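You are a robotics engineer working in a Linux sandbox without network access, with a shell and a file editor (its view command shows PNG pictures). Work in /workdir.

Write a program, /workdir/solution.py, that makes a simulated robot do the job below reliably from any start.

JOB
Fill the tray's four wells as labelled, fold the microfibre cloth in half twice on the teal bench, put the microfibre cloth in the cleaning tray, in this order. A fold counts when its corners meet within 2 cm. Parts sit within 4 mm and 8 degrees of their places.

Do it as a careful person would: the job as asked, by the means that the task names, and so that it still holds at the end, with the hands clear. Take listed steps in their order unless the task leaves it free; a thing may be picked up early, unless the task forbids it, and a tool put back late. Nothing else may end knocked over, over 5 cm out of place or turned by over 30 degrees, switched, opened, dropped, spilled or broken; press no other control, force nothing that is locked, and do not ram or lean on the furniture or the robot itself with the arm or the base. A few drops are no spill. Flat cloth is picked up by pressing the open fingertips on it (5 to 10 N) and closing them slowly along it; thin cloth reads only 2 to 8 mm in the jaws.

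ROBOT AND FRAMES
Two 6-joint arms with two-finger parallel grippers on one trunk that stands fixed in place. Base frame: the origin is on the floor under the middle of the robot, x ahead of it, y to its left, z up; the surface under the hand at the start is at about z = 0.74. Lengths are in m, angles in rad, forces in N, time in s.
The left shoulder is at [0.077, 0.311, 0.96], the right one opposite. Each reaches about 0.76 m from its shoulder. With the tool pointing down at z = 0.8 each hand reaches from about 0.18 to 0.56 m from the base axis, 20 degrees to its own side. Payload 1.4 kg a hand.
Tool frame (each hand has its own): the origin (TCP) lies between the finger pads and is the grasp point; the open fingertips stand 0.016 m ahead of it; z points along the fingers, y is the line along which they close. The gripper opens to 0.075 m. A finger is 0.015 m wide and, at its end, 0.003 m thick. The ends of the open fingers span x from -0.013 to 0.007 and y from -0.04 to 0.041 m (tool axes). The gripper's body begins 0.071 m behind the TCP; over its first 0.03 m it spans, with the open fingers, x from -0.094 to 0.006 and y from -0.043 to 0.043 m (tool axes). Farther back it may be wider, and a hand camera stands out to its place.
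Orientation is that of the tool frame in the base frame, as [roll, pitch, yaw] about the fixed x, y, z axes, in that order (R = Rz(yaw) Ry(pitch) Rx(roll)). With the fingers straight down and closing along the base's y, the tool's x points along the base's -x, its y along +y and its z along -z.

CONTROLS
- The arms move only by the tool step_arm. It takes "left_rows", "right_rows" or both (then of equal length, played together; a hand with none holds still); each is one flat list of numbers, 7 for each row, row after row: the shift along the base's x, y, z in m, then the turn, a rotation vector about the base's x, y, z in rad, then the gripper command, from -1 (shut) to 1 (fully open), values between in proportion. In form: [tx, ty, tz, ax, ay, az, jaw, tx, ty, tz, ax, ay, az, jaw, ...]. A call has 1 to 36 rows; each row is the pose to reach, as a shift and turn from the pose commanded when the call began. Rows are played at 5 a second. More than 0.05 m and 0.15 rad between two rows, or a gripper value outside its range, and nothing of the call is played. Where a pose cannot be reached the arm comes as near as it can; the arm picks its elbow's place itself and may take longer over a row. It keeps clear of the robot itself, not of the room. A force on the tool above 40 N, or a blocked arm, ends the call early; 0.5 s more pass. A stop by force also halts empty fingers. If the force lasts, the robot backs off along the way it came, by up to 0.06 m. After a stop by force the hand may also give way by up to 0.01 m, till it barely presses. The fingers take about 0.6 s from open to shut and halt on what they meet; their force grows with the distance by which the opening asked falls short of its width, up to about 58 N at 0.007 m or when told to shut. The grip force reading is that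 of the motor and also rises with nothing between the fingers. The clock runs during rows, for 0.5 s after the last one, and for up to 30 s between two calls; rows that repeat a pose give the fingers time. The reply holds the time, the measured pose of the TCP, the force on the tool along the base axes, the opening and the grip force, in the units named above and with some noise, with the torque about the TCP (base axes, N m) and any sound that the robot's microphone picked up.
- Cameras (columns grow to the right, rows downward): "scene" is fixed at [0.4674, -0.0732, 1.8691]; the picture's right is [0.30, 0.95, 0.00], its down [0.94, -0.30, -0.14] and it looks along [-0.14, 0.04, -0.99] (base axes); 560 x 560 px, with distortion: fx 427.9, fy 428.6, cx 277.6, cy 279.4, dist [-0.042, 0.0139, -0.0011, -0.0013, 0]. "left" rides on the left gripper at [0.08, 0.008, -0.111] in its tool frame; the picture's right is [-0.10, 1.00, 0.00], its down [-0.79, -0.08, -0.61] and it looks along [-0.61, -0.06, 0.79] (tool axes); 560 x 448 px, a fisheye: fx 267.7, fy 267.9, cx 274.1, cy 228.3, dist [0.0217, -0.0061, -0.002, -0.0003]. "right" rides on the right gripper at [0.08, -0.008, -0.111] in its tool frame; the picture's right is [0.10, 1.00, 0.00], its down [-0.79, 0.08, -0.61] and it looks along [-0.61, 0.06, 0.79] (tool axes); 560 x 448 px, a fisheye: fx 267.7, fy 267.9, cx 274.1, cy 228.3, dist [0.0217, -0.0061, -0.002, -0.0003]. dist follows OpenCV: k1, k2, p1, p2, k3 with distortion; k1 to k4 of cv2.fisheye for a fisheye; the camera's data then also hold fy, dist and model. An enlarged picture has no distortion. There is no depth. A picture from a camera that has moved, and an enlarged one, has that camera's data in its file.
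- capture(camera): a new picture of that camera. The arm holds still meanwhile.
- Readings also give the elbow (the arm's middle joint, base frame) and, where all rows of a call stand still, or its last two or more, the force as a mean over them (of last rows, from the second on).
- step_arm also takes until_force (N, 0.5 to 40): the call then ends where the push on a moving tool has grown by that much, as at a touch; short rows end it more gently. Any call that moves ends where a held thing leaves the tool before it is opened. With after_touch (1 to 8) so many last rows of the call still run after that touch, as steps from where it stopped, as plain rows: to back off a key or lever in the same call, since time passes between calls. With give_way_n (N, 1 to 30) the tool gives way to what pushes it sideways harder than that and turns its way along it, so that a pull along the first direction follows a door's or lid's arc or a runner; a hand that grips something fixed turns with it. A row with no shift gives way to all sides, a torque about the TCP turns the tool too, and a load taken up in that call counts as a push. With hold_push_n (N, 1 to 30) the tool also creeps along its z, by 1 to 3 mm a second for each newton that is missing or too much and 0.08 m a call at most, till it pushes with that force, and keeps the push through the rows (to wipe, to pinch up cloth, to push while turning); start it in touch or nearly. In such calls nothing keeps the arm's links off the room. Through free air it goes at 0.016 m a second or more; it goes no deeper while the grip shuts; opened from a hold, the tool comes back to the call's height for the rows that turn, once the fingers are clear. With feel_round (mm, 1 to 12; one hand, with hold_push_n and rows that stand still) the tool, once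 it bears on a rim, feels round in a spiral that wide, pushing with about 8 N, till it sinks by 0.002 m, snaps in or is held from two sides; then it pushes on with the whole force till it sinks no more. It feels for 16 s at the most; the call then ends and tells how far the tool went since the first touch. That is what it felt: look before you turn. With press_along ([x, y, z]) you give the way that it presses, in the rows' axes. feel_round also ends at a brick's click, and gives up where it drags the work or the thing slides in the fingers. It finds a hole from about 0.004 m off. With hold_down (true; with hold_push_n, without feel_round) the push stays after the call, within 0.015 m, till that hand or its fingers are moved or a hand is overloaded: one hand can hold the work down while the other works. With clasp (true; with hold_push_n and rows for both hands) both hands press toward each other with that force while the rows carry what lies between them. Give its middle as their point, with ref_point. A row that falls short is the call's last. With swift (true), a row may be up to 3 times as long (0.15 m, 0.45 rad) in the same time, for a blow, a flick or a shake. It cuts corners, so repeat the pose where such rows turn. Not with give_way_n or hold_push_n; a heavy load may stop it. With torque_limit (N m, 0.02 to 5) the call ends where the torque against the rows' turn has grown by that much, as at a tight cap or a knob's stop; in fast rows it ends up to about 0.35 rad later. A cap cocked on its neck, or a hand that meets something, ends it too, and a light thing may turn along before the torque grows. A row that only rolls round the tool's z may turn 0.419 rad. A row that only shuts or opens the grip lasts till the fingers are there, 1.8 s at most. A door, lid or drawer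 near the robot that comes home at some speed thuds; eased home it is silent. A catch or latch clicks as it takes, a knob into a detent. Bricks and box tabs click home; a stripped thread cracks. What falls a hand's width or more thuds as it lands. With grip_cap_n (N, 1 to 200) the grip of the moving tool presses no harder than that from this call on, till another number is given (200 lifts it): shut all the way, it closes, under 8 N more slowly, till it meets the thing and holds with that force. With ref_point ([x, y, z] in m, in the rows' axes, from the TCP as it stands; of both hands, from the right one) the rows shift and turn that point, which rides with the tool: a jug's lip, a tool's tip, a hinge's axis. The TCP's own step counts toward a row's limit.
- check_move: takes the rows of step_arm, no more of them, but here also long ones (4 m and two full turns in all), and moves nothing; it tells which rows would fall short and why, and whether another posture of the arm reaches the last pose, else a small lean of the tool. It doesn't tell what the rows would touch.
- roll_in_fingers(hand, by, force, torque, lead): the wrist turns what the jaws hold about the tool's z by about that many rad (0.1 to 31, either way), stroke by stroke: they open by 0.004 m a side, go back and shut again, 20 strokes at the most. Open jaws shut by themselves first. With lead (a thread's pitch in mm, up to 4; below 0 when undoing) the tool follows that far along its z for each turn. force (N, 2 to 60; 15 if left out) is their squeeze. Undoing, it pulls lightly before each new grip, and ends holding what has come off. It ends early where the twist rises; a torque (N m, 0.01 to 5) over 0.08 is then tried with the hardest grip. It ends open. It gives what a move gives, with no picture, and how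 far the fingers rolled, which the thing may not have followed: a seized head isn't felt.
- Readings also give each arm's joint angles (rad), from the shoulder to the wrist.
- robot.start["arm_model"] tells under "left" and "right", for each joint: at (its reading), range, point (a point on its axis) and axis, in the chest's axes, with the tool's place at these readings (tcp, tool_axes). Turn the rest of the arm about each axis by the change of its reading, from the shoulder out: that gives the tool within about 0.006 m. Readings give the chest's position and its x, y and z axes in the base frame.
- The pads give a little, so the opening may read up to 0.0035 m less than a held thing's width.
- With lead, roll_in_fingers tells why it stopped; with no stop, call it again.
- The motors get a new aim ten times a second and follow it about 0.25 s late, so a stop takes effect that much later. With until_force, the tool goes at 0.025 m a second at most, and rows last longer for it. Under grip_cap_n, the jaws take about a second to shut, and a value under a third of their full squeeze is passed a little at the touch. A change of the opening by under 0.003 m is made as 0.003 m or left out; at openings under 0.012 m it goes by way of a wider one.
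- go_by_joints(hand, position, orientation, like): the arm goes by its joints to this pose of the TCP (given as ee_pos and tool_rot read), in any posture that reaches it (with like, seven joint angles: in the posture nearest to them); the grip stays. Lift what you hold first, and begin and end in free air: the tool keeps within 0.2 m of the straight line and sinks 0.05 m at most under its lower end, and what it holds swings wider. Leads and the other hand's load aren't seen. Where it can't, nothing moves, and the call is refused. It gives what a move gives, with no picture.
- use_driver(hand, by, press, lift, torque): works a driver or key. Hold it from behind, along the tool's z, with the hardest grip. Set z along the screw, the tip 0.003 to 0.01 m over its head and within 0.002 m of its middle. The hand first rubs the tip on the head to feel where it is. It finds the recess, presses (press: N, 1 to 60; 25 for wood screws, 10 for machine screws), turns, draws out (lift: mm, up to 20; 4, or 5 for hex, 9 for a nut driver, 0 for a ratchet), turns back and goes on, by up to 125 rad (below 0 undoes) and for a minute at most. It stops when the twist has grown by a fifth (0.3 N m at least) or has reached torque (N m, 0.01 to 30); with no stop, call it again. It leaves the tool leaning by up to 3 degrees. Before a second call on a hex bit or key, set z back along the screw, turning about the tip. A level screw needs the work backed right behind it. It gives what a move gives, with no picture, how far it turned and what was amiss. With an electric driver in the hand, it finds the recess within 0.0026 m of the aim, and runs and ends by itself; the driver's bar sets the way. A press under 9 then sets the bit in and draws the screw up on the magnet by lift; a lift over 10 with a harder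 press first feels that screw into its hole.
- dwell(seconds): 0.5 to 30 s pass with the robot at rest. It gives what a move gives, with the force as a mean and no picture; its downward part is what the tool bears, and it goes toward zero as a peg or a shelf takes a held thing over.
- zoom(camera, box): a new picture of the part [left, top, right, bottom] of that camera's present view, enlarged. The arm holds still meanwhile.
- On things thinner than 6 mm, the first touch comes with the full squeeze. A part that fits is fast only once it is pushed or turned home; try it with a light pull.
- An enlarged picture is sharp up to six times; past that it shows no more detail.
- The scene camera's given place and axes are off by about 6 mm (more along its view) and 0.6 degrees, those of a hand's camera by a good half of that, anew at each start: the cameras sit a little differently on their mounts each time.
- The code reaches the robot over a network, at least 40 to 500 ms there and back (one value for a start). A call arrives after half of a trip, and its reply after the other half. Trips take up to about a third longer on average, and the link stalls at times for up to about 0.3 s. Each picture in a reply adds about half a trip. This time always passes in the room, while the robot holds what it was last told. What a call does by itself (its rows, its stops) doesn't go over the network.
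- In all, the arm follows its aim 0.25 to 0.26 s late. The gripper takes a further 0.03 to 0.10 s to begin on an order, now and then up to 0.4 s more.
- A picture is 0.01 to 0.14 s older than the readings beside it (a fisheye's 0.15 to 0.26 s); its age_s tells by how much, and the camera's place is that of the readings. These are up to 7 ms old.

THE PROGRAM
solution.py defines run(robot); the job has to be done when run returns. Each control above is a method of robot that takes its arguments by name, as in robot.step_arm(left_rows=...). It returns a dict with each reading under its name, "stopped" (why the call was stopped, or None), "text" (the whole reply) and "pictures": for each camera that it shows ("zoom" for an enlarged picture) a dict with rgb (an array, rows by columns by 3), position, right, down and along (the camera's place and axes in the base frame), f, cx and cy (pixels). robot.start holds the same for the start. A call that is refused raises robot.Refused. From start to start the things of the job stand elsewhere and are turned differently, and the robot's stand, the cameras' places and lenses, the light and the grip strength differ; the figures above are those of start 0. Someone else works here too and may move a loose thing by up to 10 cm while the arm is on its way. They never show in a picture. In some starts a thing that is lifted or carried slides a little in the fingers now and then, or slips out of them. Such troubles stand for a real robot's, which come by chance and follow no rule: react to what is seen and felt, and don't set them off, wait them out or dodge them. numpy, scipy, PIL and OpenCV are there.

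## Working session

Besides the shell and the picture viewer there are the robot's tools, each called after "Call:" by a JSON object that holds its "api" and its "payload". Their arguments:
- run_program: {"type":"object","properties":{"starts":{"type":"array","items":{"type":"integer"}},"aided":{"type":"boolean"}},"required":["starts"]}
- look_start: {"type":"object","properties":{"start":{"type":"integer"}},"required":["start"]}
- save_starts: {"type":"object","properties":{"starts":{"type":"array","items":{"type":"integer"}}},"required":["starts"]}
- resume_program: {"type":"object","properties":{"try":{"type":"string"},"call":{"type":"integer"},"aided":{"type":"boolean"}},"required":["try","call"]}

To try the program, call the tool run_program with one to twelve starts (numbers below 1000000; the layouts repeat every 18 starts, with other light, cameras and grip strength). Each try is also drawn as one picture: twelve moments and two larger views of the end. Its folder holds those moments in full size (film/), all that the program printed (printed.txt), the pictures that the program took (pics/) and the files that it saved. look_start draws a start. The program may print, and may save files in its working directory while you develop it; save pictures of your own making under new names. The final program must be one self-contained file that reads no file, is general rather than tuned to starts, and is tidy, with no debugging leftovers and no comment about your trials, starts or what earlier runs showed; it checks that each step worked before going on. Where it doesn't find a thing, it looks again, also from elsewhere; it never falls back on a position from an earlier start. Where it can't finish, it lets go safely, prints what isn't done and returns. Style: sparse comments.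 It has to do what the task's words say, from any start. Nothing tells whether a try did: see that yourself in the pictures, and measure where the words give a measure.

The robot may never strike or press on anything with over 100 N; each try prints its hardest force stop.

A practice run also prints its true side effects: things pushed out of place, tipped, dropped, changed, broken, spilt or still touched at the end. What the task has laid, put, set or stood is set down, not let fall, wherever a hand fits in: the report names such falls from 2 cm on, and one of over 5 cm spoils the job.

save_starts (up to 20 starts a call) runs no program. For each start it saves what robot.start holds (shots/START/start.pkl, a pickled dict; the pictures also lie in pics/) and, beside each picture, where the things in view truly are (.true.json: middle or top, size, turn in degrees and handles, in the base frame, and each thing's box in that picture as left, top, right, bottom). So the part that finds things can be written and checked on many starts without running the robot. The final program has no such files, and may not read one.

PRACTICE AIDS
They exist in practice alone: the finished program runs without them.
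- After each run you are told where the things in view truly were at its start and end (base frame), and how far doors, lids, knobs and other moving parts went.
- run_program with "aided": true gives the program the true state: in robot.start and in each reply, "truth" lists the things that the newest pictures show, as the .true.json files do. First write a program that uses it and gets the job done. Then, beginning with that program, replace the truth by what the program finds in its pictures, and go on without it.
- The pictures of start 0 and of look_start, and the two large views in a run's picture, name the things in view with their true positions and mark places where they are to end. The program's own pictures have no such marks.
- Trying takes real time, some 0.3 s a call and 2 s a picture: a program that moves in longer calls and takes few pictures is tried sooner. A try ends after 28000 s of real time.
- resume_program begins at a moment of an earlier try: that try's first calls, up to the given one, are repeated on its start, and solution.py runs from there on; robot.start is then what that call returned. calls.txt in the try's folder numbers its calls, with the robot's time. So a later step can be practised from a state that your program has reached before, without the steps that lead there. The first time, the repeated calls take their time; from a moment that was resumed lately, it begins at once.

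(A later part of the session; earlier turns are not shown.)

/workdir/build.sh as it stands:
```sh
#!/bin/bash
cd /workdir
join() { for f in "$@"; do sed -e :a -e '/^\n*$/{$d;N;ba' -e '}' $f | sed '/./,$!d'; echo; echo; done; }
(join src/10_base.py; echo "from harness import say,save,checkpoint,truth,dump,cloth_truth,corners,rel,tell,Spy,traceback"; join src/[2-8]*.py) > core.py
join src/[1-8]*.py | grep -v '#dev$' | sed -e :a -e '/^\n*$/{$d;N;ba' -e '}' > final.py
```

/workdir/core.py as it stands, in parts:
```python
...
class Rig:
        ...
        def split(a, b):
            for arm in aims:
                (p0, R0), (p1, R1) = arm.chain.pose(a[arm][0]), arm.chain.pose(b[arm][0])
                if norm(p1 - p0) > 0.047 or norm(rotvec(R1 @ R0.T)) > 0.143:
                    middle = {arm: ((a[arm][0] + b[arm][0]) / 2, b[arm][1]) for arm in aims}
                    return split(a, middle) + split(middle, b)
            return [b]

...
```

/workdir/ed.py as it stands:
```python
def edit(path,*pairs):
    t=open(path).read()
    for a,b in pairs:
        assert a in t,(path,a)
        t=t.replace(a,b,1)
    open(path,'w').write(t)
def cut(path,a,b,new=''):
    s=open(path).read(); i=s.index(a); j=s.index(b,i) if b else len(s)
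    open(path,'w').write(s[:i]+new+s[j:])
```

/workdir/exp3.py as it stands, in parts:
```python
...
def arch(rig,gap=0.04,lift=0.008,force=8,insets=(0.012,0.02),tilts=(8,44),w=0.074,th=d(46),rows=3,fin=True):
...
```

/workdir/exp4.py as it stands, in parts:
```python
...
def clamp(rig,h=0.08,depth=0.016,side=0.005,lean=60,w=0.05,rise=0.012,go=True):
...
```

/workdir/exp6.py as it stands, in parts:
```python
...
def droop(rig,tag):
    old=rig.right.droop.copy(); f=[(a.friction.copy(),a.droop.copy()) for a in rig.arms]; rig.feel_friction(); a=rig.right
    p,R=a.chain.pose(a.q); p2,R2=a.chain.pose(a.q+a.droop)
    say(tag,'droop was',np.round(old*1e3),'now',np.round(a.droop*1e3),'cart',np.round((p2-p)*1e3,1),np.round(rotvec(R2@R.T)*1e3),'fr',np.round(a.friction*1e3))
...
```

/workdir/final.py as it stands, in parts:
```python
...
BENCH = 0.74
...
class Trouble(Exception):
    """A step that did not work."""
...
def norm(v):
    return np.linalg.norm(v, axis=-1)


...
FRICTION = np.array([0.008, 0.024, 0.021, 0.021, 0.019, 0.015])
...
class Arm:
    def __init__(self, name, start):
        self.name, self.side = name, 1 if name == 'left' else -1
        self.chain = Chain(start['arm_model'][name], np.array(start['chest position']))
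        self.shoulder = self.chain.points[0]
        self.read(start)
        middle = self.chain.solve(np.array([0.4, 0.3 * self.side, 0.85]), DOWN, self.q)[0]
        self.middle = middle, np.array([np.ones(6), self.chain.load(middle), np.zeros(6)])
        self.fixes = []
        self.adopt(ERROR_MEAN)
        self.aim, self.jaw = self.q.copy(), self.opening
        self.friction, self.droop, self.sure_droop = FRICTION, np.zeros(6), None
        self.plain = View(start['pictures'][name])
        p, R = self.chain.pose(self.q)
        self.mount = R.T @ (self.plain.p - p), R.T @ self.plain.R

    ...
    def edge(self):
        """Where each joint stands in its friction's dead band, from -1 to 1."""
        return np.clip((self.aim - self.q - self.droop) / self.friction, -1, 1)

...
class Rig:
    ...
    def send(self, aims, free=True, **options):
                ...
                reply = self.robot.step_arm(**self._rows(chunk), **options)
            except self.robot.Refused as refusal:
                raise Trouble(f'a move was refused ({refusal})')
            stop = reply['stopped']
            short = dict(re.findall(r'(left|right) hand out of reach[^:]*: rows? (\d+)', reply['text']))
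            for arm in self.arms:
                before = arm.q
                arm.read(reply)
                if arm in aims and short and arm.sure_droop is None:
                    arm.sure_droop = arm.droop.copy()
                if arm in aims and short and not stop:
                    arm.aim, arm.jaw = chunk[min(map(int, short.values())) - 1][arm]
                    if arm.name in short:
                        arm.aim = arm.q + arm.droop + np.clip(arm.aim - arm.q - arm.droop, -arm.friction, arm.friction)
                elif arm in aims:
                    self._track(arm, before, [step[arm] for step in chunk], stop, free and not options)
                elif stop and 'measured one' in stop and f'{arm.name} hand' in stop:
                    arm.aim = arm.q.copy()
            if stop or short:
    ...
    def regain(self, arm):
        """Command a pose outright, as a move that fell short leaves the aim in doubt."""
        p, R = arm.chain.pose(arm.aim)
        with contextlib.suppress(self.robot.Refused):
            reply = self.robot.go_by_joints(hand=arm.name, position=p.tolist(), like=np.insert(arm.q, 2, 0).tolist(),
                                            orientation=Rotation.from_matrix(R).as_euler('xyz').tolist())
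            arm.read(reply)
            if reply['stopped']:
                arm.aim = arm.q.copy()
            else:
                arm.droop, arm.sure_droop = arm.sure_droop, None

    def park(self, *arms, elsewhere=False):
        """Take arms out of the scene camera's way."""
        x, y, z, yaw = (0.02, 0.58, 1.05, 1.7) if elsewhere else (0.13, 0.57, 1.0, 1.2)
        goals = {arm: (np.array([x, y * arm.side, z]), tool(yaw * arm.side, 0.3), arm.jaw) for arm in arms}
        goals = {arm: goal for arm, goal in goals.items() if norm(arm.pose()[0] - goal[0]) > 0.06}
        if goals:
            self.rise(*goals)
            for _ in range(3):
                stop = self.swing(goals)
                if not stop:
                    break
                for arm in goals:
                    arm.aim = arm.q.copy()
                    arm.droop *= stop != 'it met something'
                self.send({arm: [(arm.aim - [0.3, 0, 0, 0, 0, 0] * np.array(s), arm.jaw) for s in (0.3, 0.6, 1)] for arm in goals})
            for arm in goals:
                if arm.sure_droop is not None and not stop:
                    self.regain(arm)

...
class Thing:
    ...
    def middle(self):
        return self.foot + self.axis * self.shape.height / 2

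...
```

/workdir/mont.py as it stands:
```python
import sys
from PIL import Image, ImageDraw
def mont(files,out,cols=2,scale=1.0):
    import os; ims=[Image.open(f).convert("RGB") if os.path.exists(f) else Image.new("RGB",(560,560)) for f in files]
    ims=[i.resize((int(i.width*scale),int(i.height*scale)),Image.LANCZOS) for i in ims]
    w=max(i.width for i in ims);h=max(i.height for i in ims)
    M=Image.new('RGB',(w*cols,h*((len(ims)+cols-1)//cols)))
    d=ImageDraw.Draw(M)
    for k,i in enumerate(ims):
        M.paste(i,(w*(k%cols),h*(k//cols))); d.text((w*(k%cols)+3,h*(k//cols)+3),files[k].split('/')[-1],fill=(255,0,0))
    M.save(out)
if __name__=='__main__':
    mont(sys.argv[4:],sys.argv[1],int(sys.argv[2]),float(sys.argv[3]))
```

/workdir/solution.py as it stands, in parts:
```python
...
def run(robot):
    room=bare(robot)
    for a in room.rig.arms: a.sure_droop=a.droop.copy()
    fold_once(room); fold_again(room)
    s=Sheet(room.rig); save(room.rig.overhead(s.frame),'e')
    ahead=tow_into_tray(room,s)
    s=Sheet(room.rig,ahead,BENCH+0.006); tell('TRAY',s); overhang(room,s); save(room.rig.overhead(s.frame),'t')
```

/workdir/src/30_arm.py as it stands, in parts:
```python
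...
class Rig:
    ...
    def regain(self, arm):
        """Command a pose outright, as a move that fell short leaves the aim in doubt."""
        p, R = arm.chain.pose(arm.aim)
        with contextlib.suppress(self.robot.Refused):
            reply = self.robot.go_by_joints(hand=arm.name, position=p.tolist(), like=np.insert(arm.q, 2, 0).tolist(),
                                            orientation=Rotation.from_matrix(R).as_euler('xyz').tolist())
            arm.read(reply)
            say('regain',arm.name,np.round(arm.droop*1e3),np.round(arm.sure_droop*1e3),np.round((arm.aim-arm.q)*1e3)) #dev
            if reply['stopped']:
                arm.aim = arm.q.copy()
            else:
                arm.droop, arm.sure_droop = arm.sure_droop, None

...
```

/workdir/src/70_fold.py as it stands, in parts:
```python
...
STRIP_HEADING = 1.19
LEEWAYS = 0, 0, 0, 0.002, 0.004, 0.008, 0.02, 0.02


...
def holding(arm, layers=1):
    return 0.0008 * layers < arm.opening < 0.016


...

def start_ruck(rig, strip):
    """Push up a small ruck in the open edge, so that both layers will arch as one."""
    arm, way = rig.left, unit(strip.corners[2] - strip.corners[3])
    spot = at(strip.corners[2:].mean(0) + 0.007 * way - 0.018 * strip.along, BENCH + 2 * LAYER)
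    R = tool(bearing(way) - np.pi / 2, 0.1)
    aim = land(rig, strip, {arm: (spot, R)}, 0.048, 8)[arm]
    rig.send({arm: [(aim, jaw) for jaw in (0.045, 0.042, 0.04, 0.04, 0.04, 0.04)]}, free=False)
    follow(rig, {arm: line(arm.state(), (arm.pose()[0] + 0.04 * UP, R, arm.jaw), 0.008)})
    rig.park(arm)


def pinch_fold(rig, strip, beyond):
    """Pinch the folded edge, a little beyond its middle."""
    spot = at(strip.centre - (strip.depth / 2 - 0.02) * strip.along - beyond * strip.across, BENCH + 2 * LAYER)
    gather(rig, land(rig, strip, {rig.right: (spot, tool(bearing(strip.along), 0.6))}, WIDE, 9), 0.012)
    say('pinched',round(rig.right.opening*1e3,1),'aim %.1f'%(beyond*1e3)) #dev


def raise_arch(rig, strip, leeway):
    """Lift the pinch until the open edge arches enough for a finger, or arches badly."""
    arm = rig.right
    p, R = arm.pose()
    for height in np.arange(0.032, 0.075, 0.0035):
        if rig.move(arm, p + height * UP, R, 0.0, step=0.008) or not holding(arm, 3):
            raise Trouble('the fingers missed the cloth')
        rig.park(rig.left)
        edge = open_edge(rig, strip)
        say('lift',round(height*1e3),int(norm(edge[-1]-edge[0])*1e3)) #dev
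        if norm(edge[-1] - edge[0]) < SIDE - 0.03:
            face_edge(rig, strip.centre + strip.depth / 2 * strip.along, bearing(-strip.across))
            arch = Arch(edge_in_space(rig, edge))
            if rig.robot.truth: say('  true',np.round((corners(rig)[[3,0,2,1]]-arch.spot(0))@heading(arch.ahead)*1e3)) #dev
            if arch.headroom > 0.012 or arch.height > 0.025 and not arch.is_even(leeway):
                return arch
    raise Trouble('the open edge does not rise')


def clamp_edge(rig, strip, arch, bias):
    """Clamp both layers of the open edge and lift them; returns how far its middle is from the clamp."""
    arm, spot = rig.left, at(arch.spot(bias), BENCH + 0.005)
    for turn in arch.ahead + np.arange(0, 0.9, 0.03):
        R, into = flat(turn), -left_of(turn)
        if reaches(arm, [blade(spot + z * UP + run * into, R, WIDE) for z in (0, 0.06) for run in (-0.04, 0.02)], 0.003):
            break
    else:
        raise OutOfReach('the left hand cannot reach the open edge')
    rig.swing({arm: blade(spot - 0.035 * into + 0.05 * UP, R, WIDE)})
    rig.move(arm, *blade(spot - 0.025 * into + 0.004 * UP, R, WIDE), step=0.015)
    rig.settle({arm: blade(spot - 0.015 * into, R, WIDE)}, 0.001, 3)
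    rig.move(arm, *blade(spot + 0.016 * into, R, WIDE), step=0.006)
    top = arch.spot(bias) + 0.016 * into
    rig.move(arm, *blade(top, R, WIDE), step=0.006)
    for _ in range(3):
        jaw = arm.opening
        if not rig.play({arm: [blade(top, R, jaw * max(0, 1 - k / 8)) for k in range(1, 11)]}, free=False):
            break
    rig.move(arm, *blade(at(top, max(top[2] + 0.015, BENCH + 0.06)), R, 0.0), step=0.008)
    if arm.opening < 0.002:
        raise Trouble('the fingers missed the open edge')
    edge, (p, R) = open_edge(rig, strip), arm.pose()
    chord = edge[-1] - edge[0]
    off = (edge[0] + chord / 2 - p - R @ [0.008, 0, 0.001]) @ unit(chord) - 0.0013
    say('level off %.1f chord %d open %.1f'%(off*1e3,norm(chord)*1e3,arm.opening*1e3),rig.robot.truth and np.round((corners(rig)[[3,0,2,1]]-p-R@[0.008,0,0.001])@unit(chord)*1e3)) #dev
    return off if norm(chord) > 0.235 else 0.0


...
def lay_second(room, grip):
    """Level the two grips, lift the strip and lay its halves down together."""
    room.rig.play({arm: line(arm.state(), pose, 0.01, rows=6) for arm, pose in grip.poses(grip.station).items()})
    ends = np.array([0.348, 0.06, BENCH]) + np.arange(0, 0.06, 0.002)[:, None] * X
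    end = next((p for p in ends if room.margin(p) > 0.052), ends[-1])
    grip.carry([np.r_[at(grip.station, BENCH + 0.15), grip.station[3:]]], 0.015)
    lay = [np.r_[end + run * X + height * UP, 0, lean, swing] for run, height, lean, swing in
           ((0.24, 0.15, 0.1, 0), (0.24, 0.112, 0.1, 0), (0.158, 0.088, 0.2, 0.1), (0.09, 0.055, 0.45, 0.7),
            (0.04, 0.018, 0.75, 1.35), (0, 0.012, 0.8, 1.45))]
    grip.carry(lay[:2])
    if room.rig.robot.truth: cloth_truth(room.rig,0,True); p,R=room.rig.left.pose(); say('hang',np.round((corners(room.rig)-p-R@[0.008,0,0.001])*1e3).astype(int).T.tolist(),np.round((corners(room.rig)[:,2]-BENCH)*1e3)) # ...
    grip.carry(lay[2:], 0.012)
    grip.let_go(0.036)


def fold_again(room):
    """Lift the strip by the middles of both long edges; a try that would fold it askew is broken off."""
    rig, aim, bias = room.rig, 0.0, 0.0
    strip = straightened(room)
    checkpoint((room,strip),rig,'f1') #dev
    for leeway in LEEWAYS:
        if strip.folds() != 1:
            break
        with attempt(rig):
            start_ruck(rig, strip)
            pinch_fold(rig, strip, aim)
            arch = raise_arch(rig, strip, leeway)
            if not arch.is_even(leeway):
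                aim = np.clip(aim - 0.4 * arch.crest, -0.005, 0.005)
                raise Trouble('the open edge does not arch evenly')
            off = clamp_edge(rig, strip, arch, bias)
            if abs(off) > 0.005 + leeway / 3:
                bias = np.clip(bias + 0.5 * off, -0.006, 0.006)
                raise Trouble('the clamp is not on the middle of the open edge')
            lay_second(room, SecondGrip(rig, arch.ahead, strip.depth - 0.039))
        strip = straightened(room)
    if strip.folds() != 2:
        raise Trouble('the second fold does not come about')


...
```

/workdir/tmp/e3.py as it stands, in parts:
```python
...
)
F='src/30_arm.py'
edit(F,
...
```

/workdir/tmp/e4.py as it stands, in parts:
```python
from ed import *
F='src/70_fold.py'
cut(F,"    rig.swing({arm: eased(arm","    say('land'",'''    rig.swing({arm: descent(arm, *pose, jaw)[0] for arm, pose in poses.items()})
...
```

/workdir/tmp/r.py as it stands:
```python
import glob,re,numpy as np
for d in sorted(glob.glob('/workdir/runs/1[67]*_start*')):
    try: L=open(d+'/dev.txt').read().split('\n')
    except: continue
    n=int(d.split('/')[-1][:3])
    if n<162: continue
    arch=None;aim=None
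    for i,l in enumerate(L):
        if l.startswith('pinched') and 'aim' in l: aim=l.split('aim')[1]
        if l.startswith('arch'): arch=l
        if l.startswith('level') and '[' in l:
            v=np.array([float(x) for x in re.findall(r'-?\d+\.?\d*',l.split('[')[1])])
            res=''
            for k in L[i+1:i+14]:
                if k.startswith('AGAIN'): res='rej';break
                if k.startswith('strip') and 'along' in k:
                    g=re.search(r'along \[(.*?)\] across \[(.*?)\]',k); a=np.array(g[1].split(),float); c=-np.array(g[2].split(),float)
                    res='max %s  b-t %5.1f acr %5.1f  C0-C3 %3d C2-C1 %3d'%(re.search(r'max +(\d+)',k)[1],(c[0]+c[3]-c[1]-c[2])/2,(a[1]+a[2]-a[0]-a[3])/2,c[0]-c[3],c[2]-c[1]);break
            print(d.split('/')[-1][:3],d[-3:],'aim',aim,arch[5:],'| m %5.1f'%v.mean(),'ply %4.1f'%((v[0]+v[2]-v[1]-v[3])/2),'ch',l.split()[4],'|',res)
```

```bash
cd /workdir; for d in runs/174_start*; do echo == $d; grep "^arch\|^AGAIN\|^took\|^towed\|^level\|^TRAY\|^strip.*folds 2\|Error\|^regain\|out of reach\|^hang" $d/dev.txt | cut -c1-200; done; python tmp/r.py | grep ^174; python mont.py tmp/m.png 6 0.45 runs/174_start*/e.png runs/174_start*/t.png
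```

```text
== runs/174_start421
regain left [-2.  3. -2.  1. -3. -2.] [-3. -5. -5.  2.  1.  0.] [ -6. -19.  11.  21.  13.  12.]
regain right [ 5.  5. -5. -3.  4.  1.] [-0. -5.  5. -2.  2.  1.] [  0. -15.   9.  15. -11. -12.]
   [80 step_arm t=174.7] ['left hand out of reach, approached as far as the arm can: row 1 (row 1: the arm would meet the other arm; short by 0.004 m and 0.017 rad)']
   [81 step_arm t=176.4] ['left hand out of reach, approached as far as the arm can: row 2 (row 2: the arm would meet the other arm; short by 0.01 m and 0.017 rad)']
   [82 step_arm t=178.2] ['left hand out of reach, approached as far as the arm can: row 2 (row 2: the arm would meet the other arm; short by 0.015 m and 0.035 rad)']
   [84 step_arm t=181.1] ['left hand out of reach, approached as far as the arm can: row 1 (row 1: the arm would meet the other arm; short by 0.009 m and 0.017 rad)']
regain left [  5. -38.  -4.   9.  -0.  18.] [ 0. -6. -4. -8.  2.  4.] [  1. -11.  14.  -9. -17.  19.]
regain right [-5.  2. -3. -2. -3.  6.] [-0.  1. -3. -2.  3. -5.] [ -4. -20.  12.  16.  15.   7.]
arch sep 283 crest 24.1 apex 25 high 27 clear 14
AGAIN the open edge does not arch evenly 
arch sep 284 crest 20.7 apex 21 high 23 clear 15
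AGAIN the open edge does not arch evenly 
arch sep 282 crest 23.4 apex 23 high 22 clear 7
arch sep 272 crest 21.7 apex 20 high 23 clear 11
arch sep 270 crest 21.1 apex 19 high 23 clear 10
arch sep 269 crest 23.1 apex 22 high 27 clear 12
level off -6.1 chord 239 open 3.2 [-124. -125.  110.  114.]
hang [[12, 7, 22, -40], [6, 64, 58, 15], [-151, -96, -98, -146]] [15. 70. 68. 20.]
strip [381. 101.] [144. 154. 111.  26.] folds 2 max 46 pairs 16 14 along [-21  25  12 -16] across [ -1  -3 -10  14] up [1 1 2 1] mid [426 175]
took 10.4 max 46 pairs 16 14 along [  2   2   8 -13] across [-22  25  12 -15] up [1 1 2 1] mid [422 171]
towed 9.4 max 53 pairs 14 13 along [ 0  1  4 -4] across [-27  27  14 -13] up [6 5 9 5] mid [ 356 -186]
TRAY [ 400. -274.] [155. 132.  81.  22.] folds 2 max 52 pairs 14 13 along [ 0  1  2 -3] across [-27  26  13 -13] up [6 5 6 5] mid [ 357 -189]
== runs/174_start426
regain left [-2.  3. -2.  3. -3. -1.] [ -3. -10.  -4.   1.   3.  -0.] [-10. -19.  11.  23.  16.  13.]
regain right [ 1.  4. -3.  1.  0.  3.] [ 3.  3.  2. -3.  2. -1.] [ -8. -17.  14.  20. -21. -10.]
arch sep 284 crest 3.8 apex 7 high 28 clear 24
level off -2.5 chord 267 open 2.6 [-133. -137.  132.  132.]
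hang [[-1, 60, 65, -13], [28, 28, 34, 19], [-152, -115, -104, -155]] [12. 49. 60.  9.]
strip [390.  77.] [137. 161. 100.  23.] folds 2 max 14 pairs 10  3 along [-2  2  5 -4] across [-8  2  4  2] up [3 4 5 1] mid [450 160]
took 10.7 max 11 pairs 10  3 along [ 7 -2 -3 -2] across [-1  1  4 -4] up [3 4 6 1] mid [446 159]
towed 9.9 max 27 pairs  6 17 along [  7   1 -14   6] across [-2  1 10 -9] up [6 9 9 5] mid [ 385 -251]
TRAY [ 453. -332.] [155. 121.  86.  20.] folds 2 max 26 pairs  7 16 along [  8   0 -13   5] across [-2  1 10 -9] up [7 9 9 5] mid [ 385 -252]
== runs/174_start428
regain left [-2. -3. -2.  5. -7. -1.] [ -4.   5. -13.   5.   2.   3.] [ -9. -20.  17.  13. -20. -16.]
regain right [  0.  -1. -10.  25.  23.  10.] [ 0.  5. -4. -1.  1.  3.] [ -7. -23.  14.  24.   4.   8.]
arch sep 282 crest 3.0 apex 1 high 33 clear 28
level off 2.1 chord 262 open 2.5 [-126. -129.  134.  132.]
hang [[-7, 15, 44, -15], [23, 32, 34, 21], [-156, -127, -112, -154]] [10. 39. 54. 12.]
strip [385.  74.] [140. 160. 101.  23.] folds 2 max 18 pairs 16  8 along [ 2 -6  2  2] across [-5 -5 -2 12] up [1 3 5 1] mid [448 155]
took 8.5 max 18 pairs 15  4 along [  4   6   2 -12] across [ 3 -4 -1  2] up [1 3 5 1] mid [442 154]
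towed 7.7 max 12 pairs  8 11 along [ 5  4 -6 -3] across [ 0 -1  4 -3] up [7 8 9 5] mid [ 348 -304]
TRAY [ 408. -388.] [161. 119.  83.  21.] folds 2 max 13 pairs  9 11 along [ 6  4 -7 -3] across [ 0 -1  3 -3] up [ 7  8 10  5] mid [ 349 -304]
== runs/174_start431
   [45 step_arm t=71.7] ["left hand out of reach, approached as far as the arm can: row 4 (row 4: the arm would meet the robot's body; short by 0.017 m and 0.017 rad)"]
regain left [-12.   8. -13.  19.   0. -11.] [ 3.  0. -4.  4.  0.  2.] [ -6.  18. -25.  24.   8. -13.]
regain right [-4. 10. -1.  2. -2. -4.] [-0. 10.  2. -5. -1.  3.] [-10. -15.  13.  21.  18.  10.]
arch sep 285 crest 17.7 apex 18 high 24 clear 14
AGAIN the open edge does not arch evenly 
arch sep 283 crest 10.8 apex 11 high 28 clear 25
level off 36.9 chord 166 open 2.4 [-112. -115.  119.  122.]
hang [[2, 16, 43, -17], [0, 34, 37, -7], [-143, -109, -87, -143]] [ 1. 35. 57.  1.]
   [181 step_arm t=376.6] ["right hand out of reach, approached as far as the arm can: row 26 (row 26: the arm would meet the robot's body; short by 0.005 m and 0.0 rad)", 'heard: thud']
regain left [ -7. -49.  13. -20.  17.  22.] [ -4. -50.  50. -50.  12.  50.] [ -2. -21.  -8.   7.  20.   9.]
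regain right [ 10.  -8.  -6.   7. -16.  22.] [ -6.  -1. -21.   7.  -9.   9.] [  4. -25.  23.   3. -11.  17.]
strip [382.  89.] [157. 143. 113.  26.] folds 2 max 59 pairs  7 10 along [-26  27  25 -25] across [-14   5  16  -7] up [3 1 3 1] mid [425 162]
took 3.8 max 55 pairs  7  2 along [10 -5 -7  3] across [-27  26  27 -25] up [3 1 2 1] mid [422 166]
towed 3.8 max 56 pairs  8  1 along [ 6 -6 -7  8] across [-29  25  26 -21] up [7 5 6 6] mid [ 361 -180]
TRAY [ 397. -287.] [127. 161.  67.  23.] folds 2 max 56 pairs  9  2 along [ 13 -12 -14  13] across [-27  21  23 -17] up [7 5 6 6] mid [ 362 -182]
== runs/174_start440
regain left [-3. -1. -3.  3. -5. -3.] [-2. -7. -2.  4. -1. -1.] [-11. -19.  12.  19.  12.   9.]
regain right [-2. -4. -2.  8.  1. 10.] [ 4. -1.  5.  1.  3.  3.] [-10. -23.  15.  22.  12.  14.]
arch sep 284 crest 2.7 apex 2 high 26 clear 22
level off 2.7 chord 253 open 2.6 [-119. -124.  127.  130.]
hang [[-2, 3, 12, -4], [25, 28, 28, 19], [-155, -128, -111, -155]] [ 7. 34. 51.  7.]
strip [382.  73.] [143. 157.  98.  23.] folds 2 max 19 pairs 10  8 along [  0   3   6 -10] across [-4  0  7 -3] up [2 4 5 1] mid [444 157]
took 7.4 max 18 pairs  9  9 along [ 4  1 -8  3] across [ 1  2  6 -8] up [2 5 5 1] mid [439 151]
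towed 6.4 max 32 pairs  8 25 along [  7   4 -18   6] across [ -2   0  11 -10] up [7 9 8 5] mid [ 268 -136]
TRAY [ 308. -228.] [151. 119.  71.  18.] folds 2 max 30 pairs  8 23 along [  7   4 -19   8] across [ 0  1  6 -8] up [7 9 9 5] mid [ 269 -138]
== runs/174_start442
regain left [-2.  2. -4.  4. -1. -1.] [ 2. -8. -4.  6.  2. -1.] [-11. -19. -21.  23.  15.  10.]
regain right [-0. 11. -6.  0. -1.  1.] [ 3.  6. -3. -3.  1.  2.] [ -9. -14.  12.  15.  18.  13.]
arch sep 285 crest 7.6 apex 5 high 27 clear 24
level off -1.4 chord 260 open 2.7 [-130. -132.  129.  128.]
hang [[7, 43, 46, -27], [25, 31, 33, 25], [-151, -125, -124, -143]] [11. 37. 38. 19.]
strip [380.  70.] [152. 162. 101.  25.] folds 2 max 27 pairs 27  2 along [-7  1  2  3] across [-8 -4 -6 17] up [1 3 4 1] mid [438 156]
took 7.5 max 27 pairs 27  2 along [  8   4   6 -18] across [-6  1  2  3] up [1 3 4 1] mid [429 157]
towed 3.5 max 23 pairs 23  3 along [  8   3   1 -12] across [-7  0  3  4] up [5 8 9 5] mid [ 236 -182]
TRAY [ 301. -270.] [154. 143.  86.  22.] folds 2 max 23 pairs 23  2 along [  8   3   1 -12] across [-7  0  2  5] up [5 8 9 5] mid [ 236 -184]
174 421 aim  -5.0 sep 269 crest 23.1 apex 22 high 27 clear 12 | m  -6.2 ply -1.5 ch 239 | max 46  b-t -13.0 acr  37.0  C0-C3  15 C2-C1   7
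174 426 aim  0.0 sep 284 crest 3.8 apex 7 high 28 clear 24 | m  -1.5 ply  2.0 ch 267 | max 14  b-t   6.0 acr   6.5  C0-C3  10 C2-C1  -2
174 428 aim  0.0 sep 282 crest 3.0 apex 1 high 33 clear 28 | m   2.8 ply  2.5 ch 262 | max 18  b-t  -7.0 acr  -4.0  C0-C3  17 C2-C1  -3
174 431 aim  -5.0 sep 283 crest 10.8 apex 11 high 28 clear 25 | m   3.5 ply  0.0 ch 166 | max 59  b-t  21.0 acr  51.5  C0-C3   7 C2-C1 -11
174 440 aim  0.0 sep 284 crest 2.7 apex 2 high 26 clear 22 | m   3.5 ply  1.0 ch 253 | max 19  b-t   7.0 acr   9.5  C0-C3   1 C2-C1  -7
174 442 aim  0.0 sep 285 crest 7.6 apex 5 high 27 clear 24 | m  -1.2 ply  1.5 ch 260 | max 27  b-t  -9.5 acr   3.5  C0-C3  25 C2-C1   2
```

View /workdir/tmp/m.png

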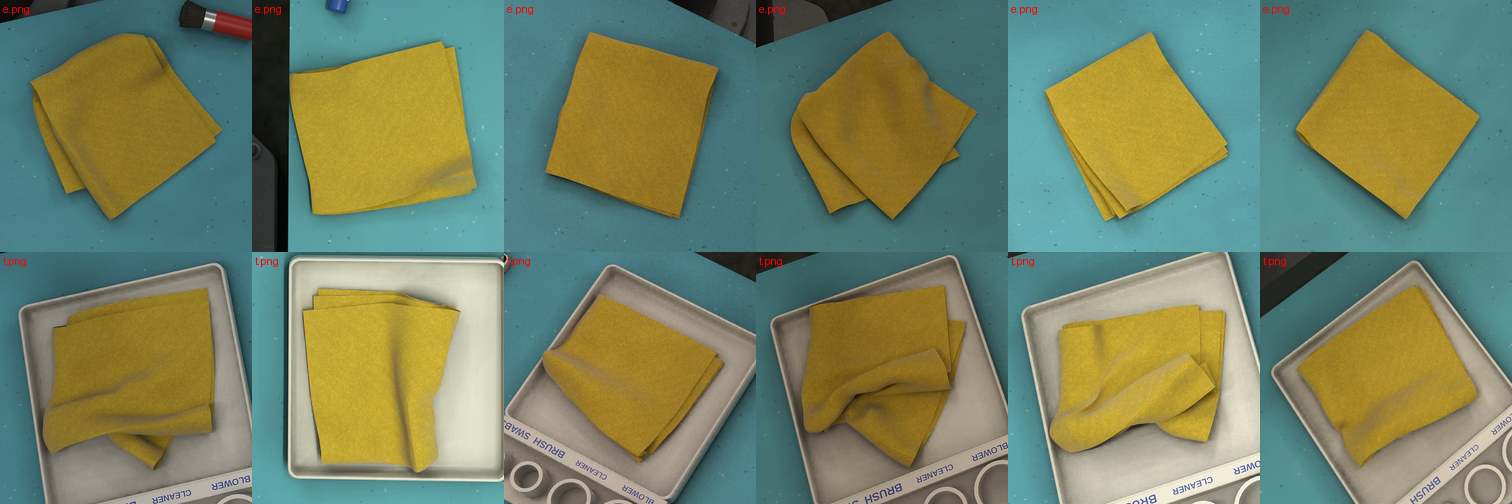

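```bash
cd /workdir && for d in runs/16[6-9]_* runs/17[0134]_*; do echo -n "$(basename $d): "; grep -h "^arch\|^pinched.*aim" $d/dev.txt 2>/dev/null | awk '/^pinched/{printf " | a%s:",$4} /^arch/{printf " %s(%s)",$5,$9}'; echo; done; sed -n '/CHECKPOINT f1/,$p' runs/174_start431/dev.txt | cut -c1-190 | head -42; sed -n '/CHECKPOINT f1/,$p' runs/174_start421/dev.txt | cut -c1-190 | head -16; ls runs/174_start431/pics | grep png | tr '\n' ' '
```

```text
166_start384: 
167_start384: 
168_start388: 
169_start369: 
170_start340:  | a0.0: 8.7(22) 5.2(27) | a-2.1: 2.6(36)
170_start341:  | a0.0: 6.8(35)
170_start342:  | a0.0: -21.3(29)
170_start343:  | a0.0: 3.2(37)
170_start344:  | a0.0: -1.1(30)
170_start345:  | a0.0: 6.3(32)
171_start340:  | a0.0: -1.1(31)
171_start341:  | a0.0: 26.2(35) | a-5.0: 10.5(26) | a-5.0: -9.5(22) -7.4(21) -6.1(23) -6.2(26) | a-2.5: -16.6(33) | a4.1: -13.0(33) | a5.0: 13.1(32) | a-0.2: 17.7(28) | a-5.0: 19.9(27) | a-5.0: 0.6(30)
171_start342:  | a0.0: -3.6(31)
171_start343:  | a0.0: 13.2(24) | a-5.0: 3.4(33) | a-5.0: -5.5(30) | a-2.8: -2.7(18)
171_start345:  | a0.0: 9.5(27) | a-3.8: 2.7(33)
171_start346:  | a0.0: 6.1(23)
173_start420:  | a0.0: -6.7(34)
173_start421: 
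173_start422:  | a0.0: 17.2(21) 16.0(23) 17.8(24) 16.8(25) | a-5.0: 11.0(38) | a-5.0: 11.3(27) 9.6(33) 7.8(37)
173_start423:  | a0.0: -0.3(29)
173_start424:  | a0.0: 2.0(13) 1.0(18)
173_start425:  | a0.0: -0.8(34) | a0.0: 13.8(25)
174_start421:  | a0.0: 24.1(27) | a-5.0: 20.7(23) | a-5.0: 23.4(22) 21.7(23) 21.1(23) 23.1(27)
174_start426:  | a0.0: 3.8(28)
174_start428:  | a0.0: 3.0(33)
174_start431:  | a0.0: 17.7(24) | a-5.0: 10.8(28)
174_start440:  | a0.0: 2.7(26)
174_start442:  | a0.0: 7.6(27)
CHECKPOINT f1 call 74 t 147.0
land [ 1. -2. 14.]
bore [-2.  1. -0.]
land [ 2.  1. 14.]
bore [-2. -0. -1.]
pinched 5.6 aim 0.0
lift 32 290
lift 36 287
lift 39 286
arch sep 285 crest 17.7 apex 18 high 24 clear 14
  true [-144. -149.  138.  137.]
AGAIN the open edge does not arch evenly 
bore [3. 1. 3.]
strip [470.  66.] [141. 300.  70.  44.] folds 1 max 318 pairs  4  3 along [ 0  0  2 -2] across [ 160 -157 -159  156] up [1 1 3 3] mid [494 130]
land [-2.  1. 13.] [ 4. -2. 13.]
bore [1. 0. 0.] [-1.  3. -2.]
strip [471.  71.] [142. 313.  71.  46.] folds 1 max 320 pairs  4  3 along [ 0  0  2 -2] across [ 160 -158 -160  158] up [1 1 3 3] mid [494 136]
land [ 1.  1. 12.]
bore [-0.  1. -0.]
land [-2. -0.  9.]
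bore [-2.  1. -2.]
   [146 step_arm t=318.7] ['stopped in row 6 (right hand): the held thing left the tool; the commanded pose is now the measured one']
pinched 3.2 aim -5.0
lift 32 304
lift 36 303
lift 39 301
lift 43 297
lift 46 295
lift 50 290
lift 53 288
lift 57 284
arch sep 283 crest 10.8 apex 11 high 28 clear 25
  true [-139. -143.  137.  141.]
level off 36.9 chord 166 open 2.4 [-112. -115.  119.  122.]
hang [[2, 16, 43, -17], [0, 34, 37, -7], [-143, -109, -87, -143]] [ 1. 35. 57.  1.]
   [181 step_arm t=376.6] ["right hand out of reach, approached as far as the arm can: row 26 (row 26: the arm would meet the robot's body; short by 0.005 m and 0.0 rad)", 'heard: thud']
regain left [ -7. -49.  13. -20.  17.  22.] [ -4. -50.  50. -50.  12.  50.] [ -2. -21.  -8.   7.  20.   9.]
regain right [ 10.  -8.  -6.   7. -16.  22.] [ -6.  -1. -21.   7.  -9.   9.] [  4. -25.  23.   3. -11.  17.]
strip [382.  89.] [157. 143. 113.  26.] folds 2 max 59 pairs  7 10 along [-26  27  25 -25] across [-14   5  16  -7] up [3 1 3 1] mid [425 162]
land [ 3.  3. 16.]
bore [ 2. -3.  1.]
took 3.8 max 55 pairs  7  2 along [10 -5 -7  3] across [-27  26  27 -25] up [3 1 2 1] mid [422 166]
CHECKPOINT f1 call 94 t 199.5
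land [ 5. -3. 15.]
bore [ 1. -1.  0.]
land [ 4.  1. 15.]
bore [-2. -1. -1.]
pinched 4.4 aim 0.0
lift 32 291
lift 36 288
lift 39 287
lift 43 284
arch sep 283 crest 24.1 apex 25 high 27 clear 14
  true [-148. -152.  133.  132.]
AGAIN the open edge does not arch evenly 
bore [5. 2. 3.]
strip [456.  61.] [141. 285.  69.  41.] folds 1 max 312 pairs  4  3 along [-1 -1  1  1] across [ 157 -154 -156  153] up [1 1 3 3] mid [483 126]
land [-1. -0. 12.] [ 3.  2. 21.]
000_left.png 000_right.png 000_scene.png 003_scene.png 004_zoom.png 005_zoom.png 006_zoom.png 007_zoom.png 008_zoom.png 009_zoom.png 014_left.png 015_zoom.png 016_right.png 017_zoom.png 020_left.png 021_zoom.png 022_right.png 023_zoom.png 025_left.png 026_zoom.png 027_right.png 029_zoom.png 032_left.png 033_right.png 034_zoom.png 036_left.png 037_right.png 042_scene.png 043_zoom.png 044_scene.png 061_scene.png 062_zoom.png 065_left.png 066_right.png 072_zoom.png 090_scene.png 091_zoom.png 092_scene.png 093_zoom.png 097_left.png 102_zoom.png 113_right.png 116_zoom.png 121_zoom.png 123_zoom.png 125_zoom.png 128_left.png 129_zoom.png 139_scene.png 140_zoom.png 142_left.png 143_right.png 147_zoom.png 153_scene.png 154_zoom.png 156_left.png 159_zoom.png 169_right.png 174_zoom.png 180_zoom.png 182_zoom.png 184_zoom.png 186_zoom.png 188_zoom.png 190_zoom.png 192_zoom.png 194_zoom.png 197_left.png 198_zoom.png 209_zoom.png 213_zoom.png 223_scene.png 224_zoom.png 225_scene.png 226_zoom.png 227_zoom.png 229_right.png 234_zoom.png 237_zoom.png 241_zoom.png 248_scene.png 249_zoom.png 250_zoom.png 
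```

```bash
cd /workdir && python - <<'EOF'
import glob,re,subprocess
out=[]
for s in (421,431,426,428,440,442):
    P=sorted(glob.glob(f'/workdir/runs/174_start{s}/pics/*.png'))
    n=[p.split('_')[-1][:-4] for p in P]
    # pattern: left, zoom, right, zoom, zoom
    for i in range(len(P)-4):
        if n[i:i+5]==['left','zoom','right','zoom','zoom'] and int(P[i].split('/')[-1][:3])>70: out.append((P[i+1],P[i+3],P[i+4])); break
print(out)
subprocess.run(['python','mont.py','tmp/m.png','6','0.48']+[o[k] for k in range(3) for o in out])
EOF
r=runs/174_start431/pics; python mont.py tmp/m2.png 4 0.6 $r/154_zoom.png $r/174_zoom.png $r/180_zoom.png $r/194_zoom.png $r/198_zoom.png $r/209_zoom.png $r/213_zoom.png $r/224_zoom.png; sed -n 168,184p runs/174_start431/calls.txt | tr '\n' ';'
```

```text
[('/workdir/runs/174_start421/pics/124_zoom.png', '/workdir/runs/174_start421/pics/136_zoom.png', '/workdir/runs/174_start421/pics/141_zoom.png'), ('/workdir/runs/174_start431/pics/102_zoom.png', '/workdir/runs/174_start431/pics/116_zoom.png', '/workdir/runs/174_start431/pics/121_zoom.png'), ('/workdir/runs/174_start426/pics/113_zoom.png', '/workdir/runs/174_start426/pics/126_zoom.png', '/workdir/runs/174_start426/pics/132_zoom.png'), ('/workdir/runs/174_start428/pics/101_zoom.png', '/workdir/runs/174_start428/pics/116_zoom.png', '/workdir/runs/174_start428/pics/121_zoom.png'), ('/workdir/runs/174_start440/pics/092_zoom.png', '/workdir/runs/174_start440/pics/105_zoom.png', '/workdir/runs/174_start440/pics/110_zoom.png'), ('/workdir/runs/174_start442/pics/110_zoom.png', '/workdir/runs/174_start442/pics/125_zoom.png', '/workdir/runs/174_start442/pics/130_zoom.png')]
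168 350.0 s step_arm;169 351.1 s step_arm;170 352.2 s step_arm;171 353.3 s step_arm;172 355.4 s step_arm;173 356.6 s step_arm;174 359.6 s step_arm;175 361.6 s step_arm;176 361.8 s zoom;177 364.0 s step_arm;178 366.6 s step_arm;179 370.1 s step_arm;180 370.3 s zoom;181 376.6 s step_arm;182 378.6 s step_arm;183 382.2 s step_arm;184 384.1 s step_arm;
```

View /workdir/tmp/m.png

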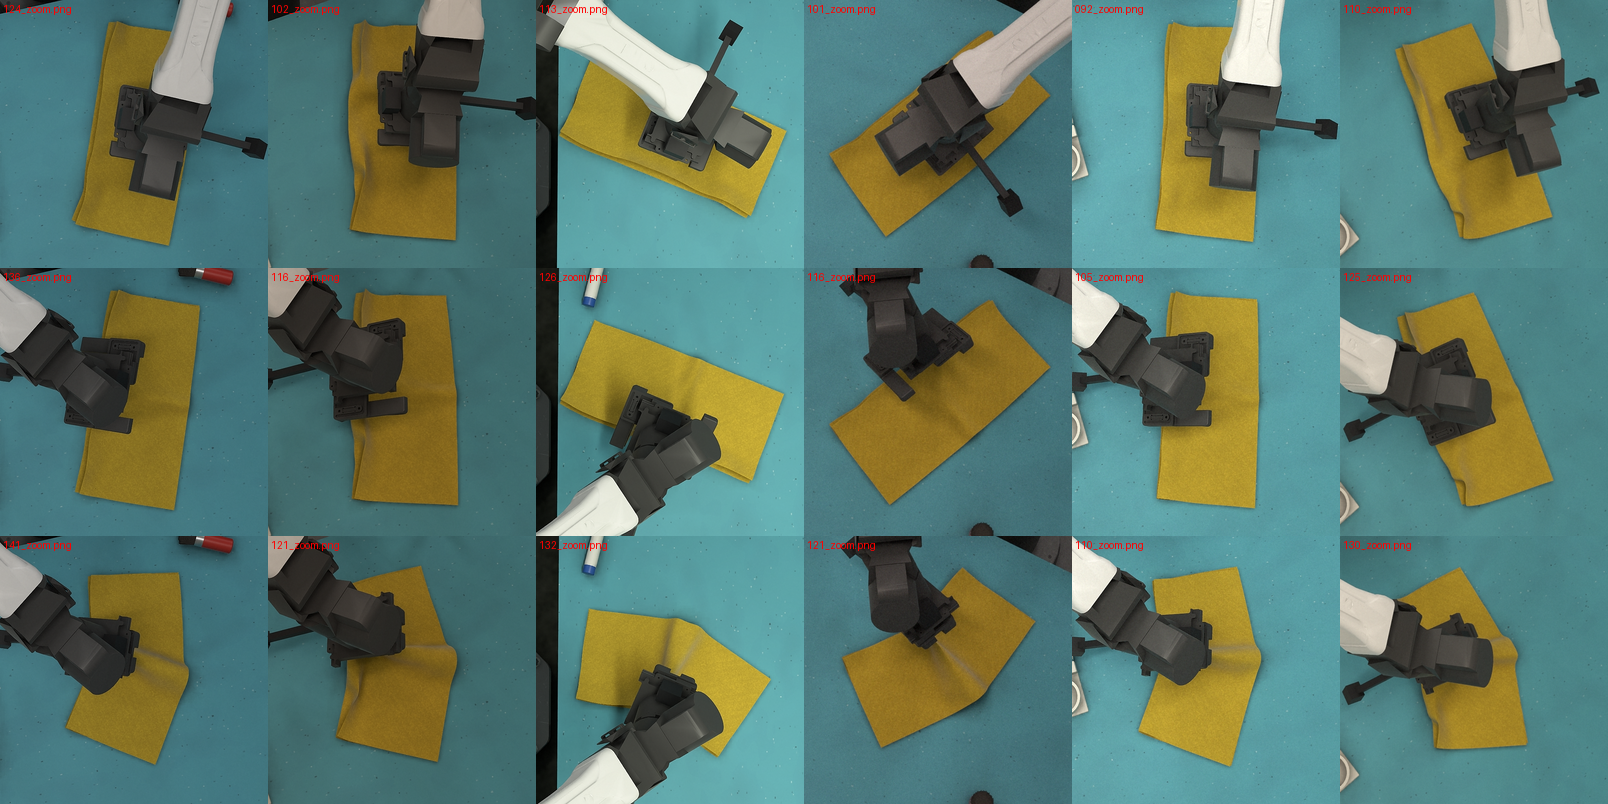

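View /workdir/tmp/m2.png

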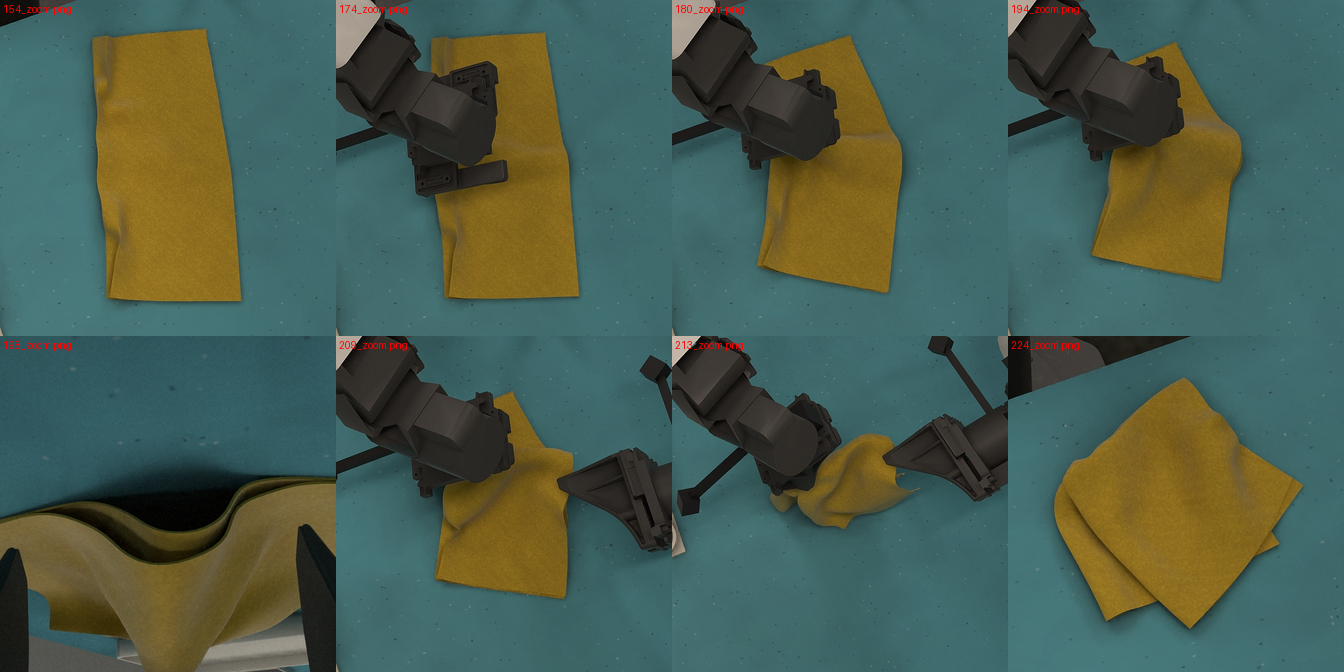

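```bash
cd /workdir && for d in runs/17[134]_*; do echo -n "$(basename $d): "; grep -h "^lift\|^pinched.*aim\|^level" $d/dev.txt 2>/dev/null | awk '/^pinched/{printf "%s | p%s ",l,$2; l=""} /^lift/{l=$2} /^level/{l=l"*"} END{print l}'; done
cat > tmp/e5.py <<'EOF'
from ed import *
F='src/70_fold.py'
edit(F,
("LEEWAYS = 0, 0, 0, 0.002, 0.004, 0.008, 0.02, 0.02\n","LEEWAYS = 0, 0, 0, 0, 0.002, 0.002, 0.004, 0.004, 0.008, 0.02\n"),
("def start_ruck(rig, strip):","def start_ruck(rig, strip, shift):"),
("+ 0.007 * way - 0.018","+ shift * way - 0.018"),
('''def pinch_fold(rig, strip, beyond):
    """Pinch the folded edge, a little beyond its middle."""
''','''def pinch_fold(rig, strip):
    """Pinch the middle of the folded edge."""
'''),
(" - beyond * strip.across, BENCH",", BENCH"),
(""",'aim %.1f'%(beyond*1e3)) #dev""",",'aim 0') #dev"),
("np.arange(0.032, 0.075, 0.0035)","np.arange(0.032, min(0.052 + 3 * leeway, 0.075), 0.0035)"),
("or not holding(arm, 3):\n            raise Trouble('the fingers missed the cloth')","or not holding(arm, 3 if leeway else 4.4):\n            raise Trouble('the fingers missed the cloth')"),
("""    return off if norm(chord) > 0.235 else 0.0
""","""    return off if norm(chord) > 0.235 else None
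"""),
("returns how far its middle is from the clamp.","returns how far its middle is from the clamp, if that shows."),
("rig, aim, bias = room.rig, 0.0, 0.0","rig, shift, bias = room.rig, 0.003, 0.0"),
("start_ruck(rig, strip)\n","start_ruck(rig, strip, shift)\n"),
("pinch_fold(rig, strip, aim)","pinch_fold(rig, strip)"),
("aim = np.clip(aim - 0.4 * arch.crest, -0.005, 0.005)","shift = np.clip(shift - 0.35 * arch.crest, -0.012, 0.015)"),
("""            if abs(off) > 0.005 + leeway / 3:
""","""            if off is None and not leeway:
                raise Trouble('the open edge does not hang straight')
            if off and abs(off) > 0.005 + leeway / 3:
"""),
("((0.24, 0.15, 0.1, 0), (0.24, 0.112, 0.1, 0), (0.158, 0.088, 0.2, 0.1), (0.09, 0.055, 0.45, 0.7),","((0.243, 0.15, 0.1, 0), (0.237, 0.107, 0.1, 0), (0.158, 0.083, 0.2, 0.1), (0.09, 0.053, 0.45, 0.7),"),
)
F='src/30_arm.py'
edit(F,
("self.friction, self.droop, self.sure_droop = FRICTION, np.zeros(6), None","self.friction, self.droop, self.astray = FRICTION, np.zeros(6), False"),
("""                if arm in aims and short and arm.sure_droop is None:
                    arm.sure_droop = arm.droop.copy()
""","""                arm.astray |= arm in aims and bool(short)
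"""),
("np.round(arm.sure_droop*1e3),",""),
("arm.droop, arm.sure_droop = arm.sure_droop, None","arm.droop, arm.astray = np.zeros(6), False"),
("if arm.sure_droop is not None and not stop:","if not stop and (arm.astray or np.abs(arm.droop).max() > 0.03):"),
)
EOF
python tmp/e5.py && ./build.sh && sed -n '/^def raise_arch/,/^def let_down/p;/^def fold_again/,/^# ---/p' final.py
```

```text
171_start340:  | p4.6 39*
171_start341:  | p4.1 46 | p4.1 60 | p7.0 46 | p4.1 32 | p4.1 32 | p4.3 36 | p4.1 39 | p4.3 36 | p4.9 32*
171_start342:  | p4.6 46*
171_start343:  | p4.0 46 | p4.0 39* | p4.0 32 | p7.7 64*
171_start345:  | p4.4 36 | p5.2 39*
171_start346:  | p4.6 50*
173_start420:  | p3.2 39*
173_start421: 
173_start422:  | p4.3 64 | p6.6 50 | p5.3 43*
173_start423:  | p4.2 39*
173_start424:  | p4.3 53*
173_start425:  | p4.7 43* | p4.9 32
174_start421:  | p4.4 43 | p3.2 64 | p9.0 71*
174_start426:  | p6.7 43*
174_start428:  | p4.7 43*
174_start431:  | p5.6 39 | p3.2 57*
174_start440:  | p4.8 50*
174_start442:  | p3.0 43*
def raise_arch(rig, strip, leeway):
    """Lift the pinch until the open edge arches enough for a finger, or arches badly."""
    arm = rig.right
    p, R = arm.pose()
    for height in np.arange(0.032, min(0.052 + 3 * leeway, 0.075), 0.0035):
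        if rig.move(arm, p + height * UP, R, 0.0, step=0.008) or not holding(arm, 3 if leeway else 4.4):
            raise Trouble('the fingers missed the cloth')
        rig.park(rig.left)
        edge = open_edge(rig, strip)
        if norm(edge[-1] - edge[0]) < SIDE - 0.03:
            face_edge(rig, strip.centre + strip.depth / 2 * strip.along, bearing(-strip.across))
            arch = Arch(edge_in_space(rig, edge))
            if arch.headroom > 0.012 or arch.height > 0.025 and not arch.is_even(leeway):
                return arch
    raise Trouble('the open edge does not rise')


def clamp_edge(rig, strip, arch, bias):
    """Clamp both layers of the open edge and lift them; returns how far its middle is from the clamp, if that shows."""
    arm, spot = rig.left, at(arch.spot(bias), BENCH + 0.005)
    for turn in arch.ahead + np.arange(0, 0.9, 0.03):
        R, into = flat(turn), -left_of(turn)
        if reaches(arm, [blade(spot + z * UP + run * into, R, WIDE) for z in (0, 0.06) for run in (-0.04, 0.02)], 0.003):
            break
    else:
        raise OutOfReach('the left hand cannot reach the open edge')
    rig.swing({arm: blade(spot - 0.035 * into + 0.05 * UP, R, WIDE)})
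    rig.move(arm, *blade(spot - 0.025 * into + 0.004 * UP, R, WIDE), step=0.015)
    rig.settle({arm: blade(spot - 0.015 * into, R, WIDE)}, 0.001, 3)
    rig.move(arm, *blade(spot + 0.016 * into, R, WIDE), step=0.006)
    top = arch.spot(bias) + 0.016 * into
    rig.move(arm, *blade(top, R, WIDE), step=0.006)
    for _ in range(3):
        jaw = arm.opening
        if not rig.play({arm: [blade(top, R, jaw * max(0, 1 - k / 8)) for k in range(1, 11)]}, free=False):
            break
    rig.move(arm, *blade(at(top, max(top[2] + 0.015, BENCH + 0.06)), R, 0.0), step=0.008)
    if arm.opening < 0.002:
        raise Trouble('the fingers missed the open edge')
    edge, (p, R) = open_edge(rig, strip), arm.pose()
    chord = edge[-1] - edge[0]
    off = (edge[0] + chord / 2 - p - R @ [0.008, 0, 0.001]) @ unit(chord) - 0.0013
    return off if norm(chord) > 0.235 else None


def let_down(rig):
def fold_again(room):
    """Lift the strip by the middles of both long edges; a try that would fold it askew is broken off."""
    rig, shift, bias = room.rig, 0.003, 0.0
    strip = straightened(room)
    for leeway in LEEWAYS:
        if strip.folds() != 1:
            break
        with attempt(rig):
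            start_ruck(rig, strip, shift)
            pinch_fold(rig, strip)
            arch = raise_arch(rig, strip, leeway)
            if not arch.is_even(leeway):
                shift = np.clip(shift - 0.35 * arch.crest, -0.012, 0.015)
                raise Trouble('the open edge does not arch evenly')
            off = clamp_edge(rig, strip, arch, bias)
            if off is None and not leeway:
                raise Trouble('the open edge does not hang straight')
            if off and abs(off) > 0.005 + leeway / 3:
                bias = np.clip(bias + 0.5 * off, -0.006, 0.006)
                raise Trouble('the clamp is not on the middle of the open edge')
            lay_second(room, SecondGrip(rig, arch.ahead, strip.depth - 0.039))
        strip = straightened(room)
    if strip.folds() != 2:
        raise Trouble('the second fold does not come about')


# ---------------------------------------------------------------- the cloth into the tray
```

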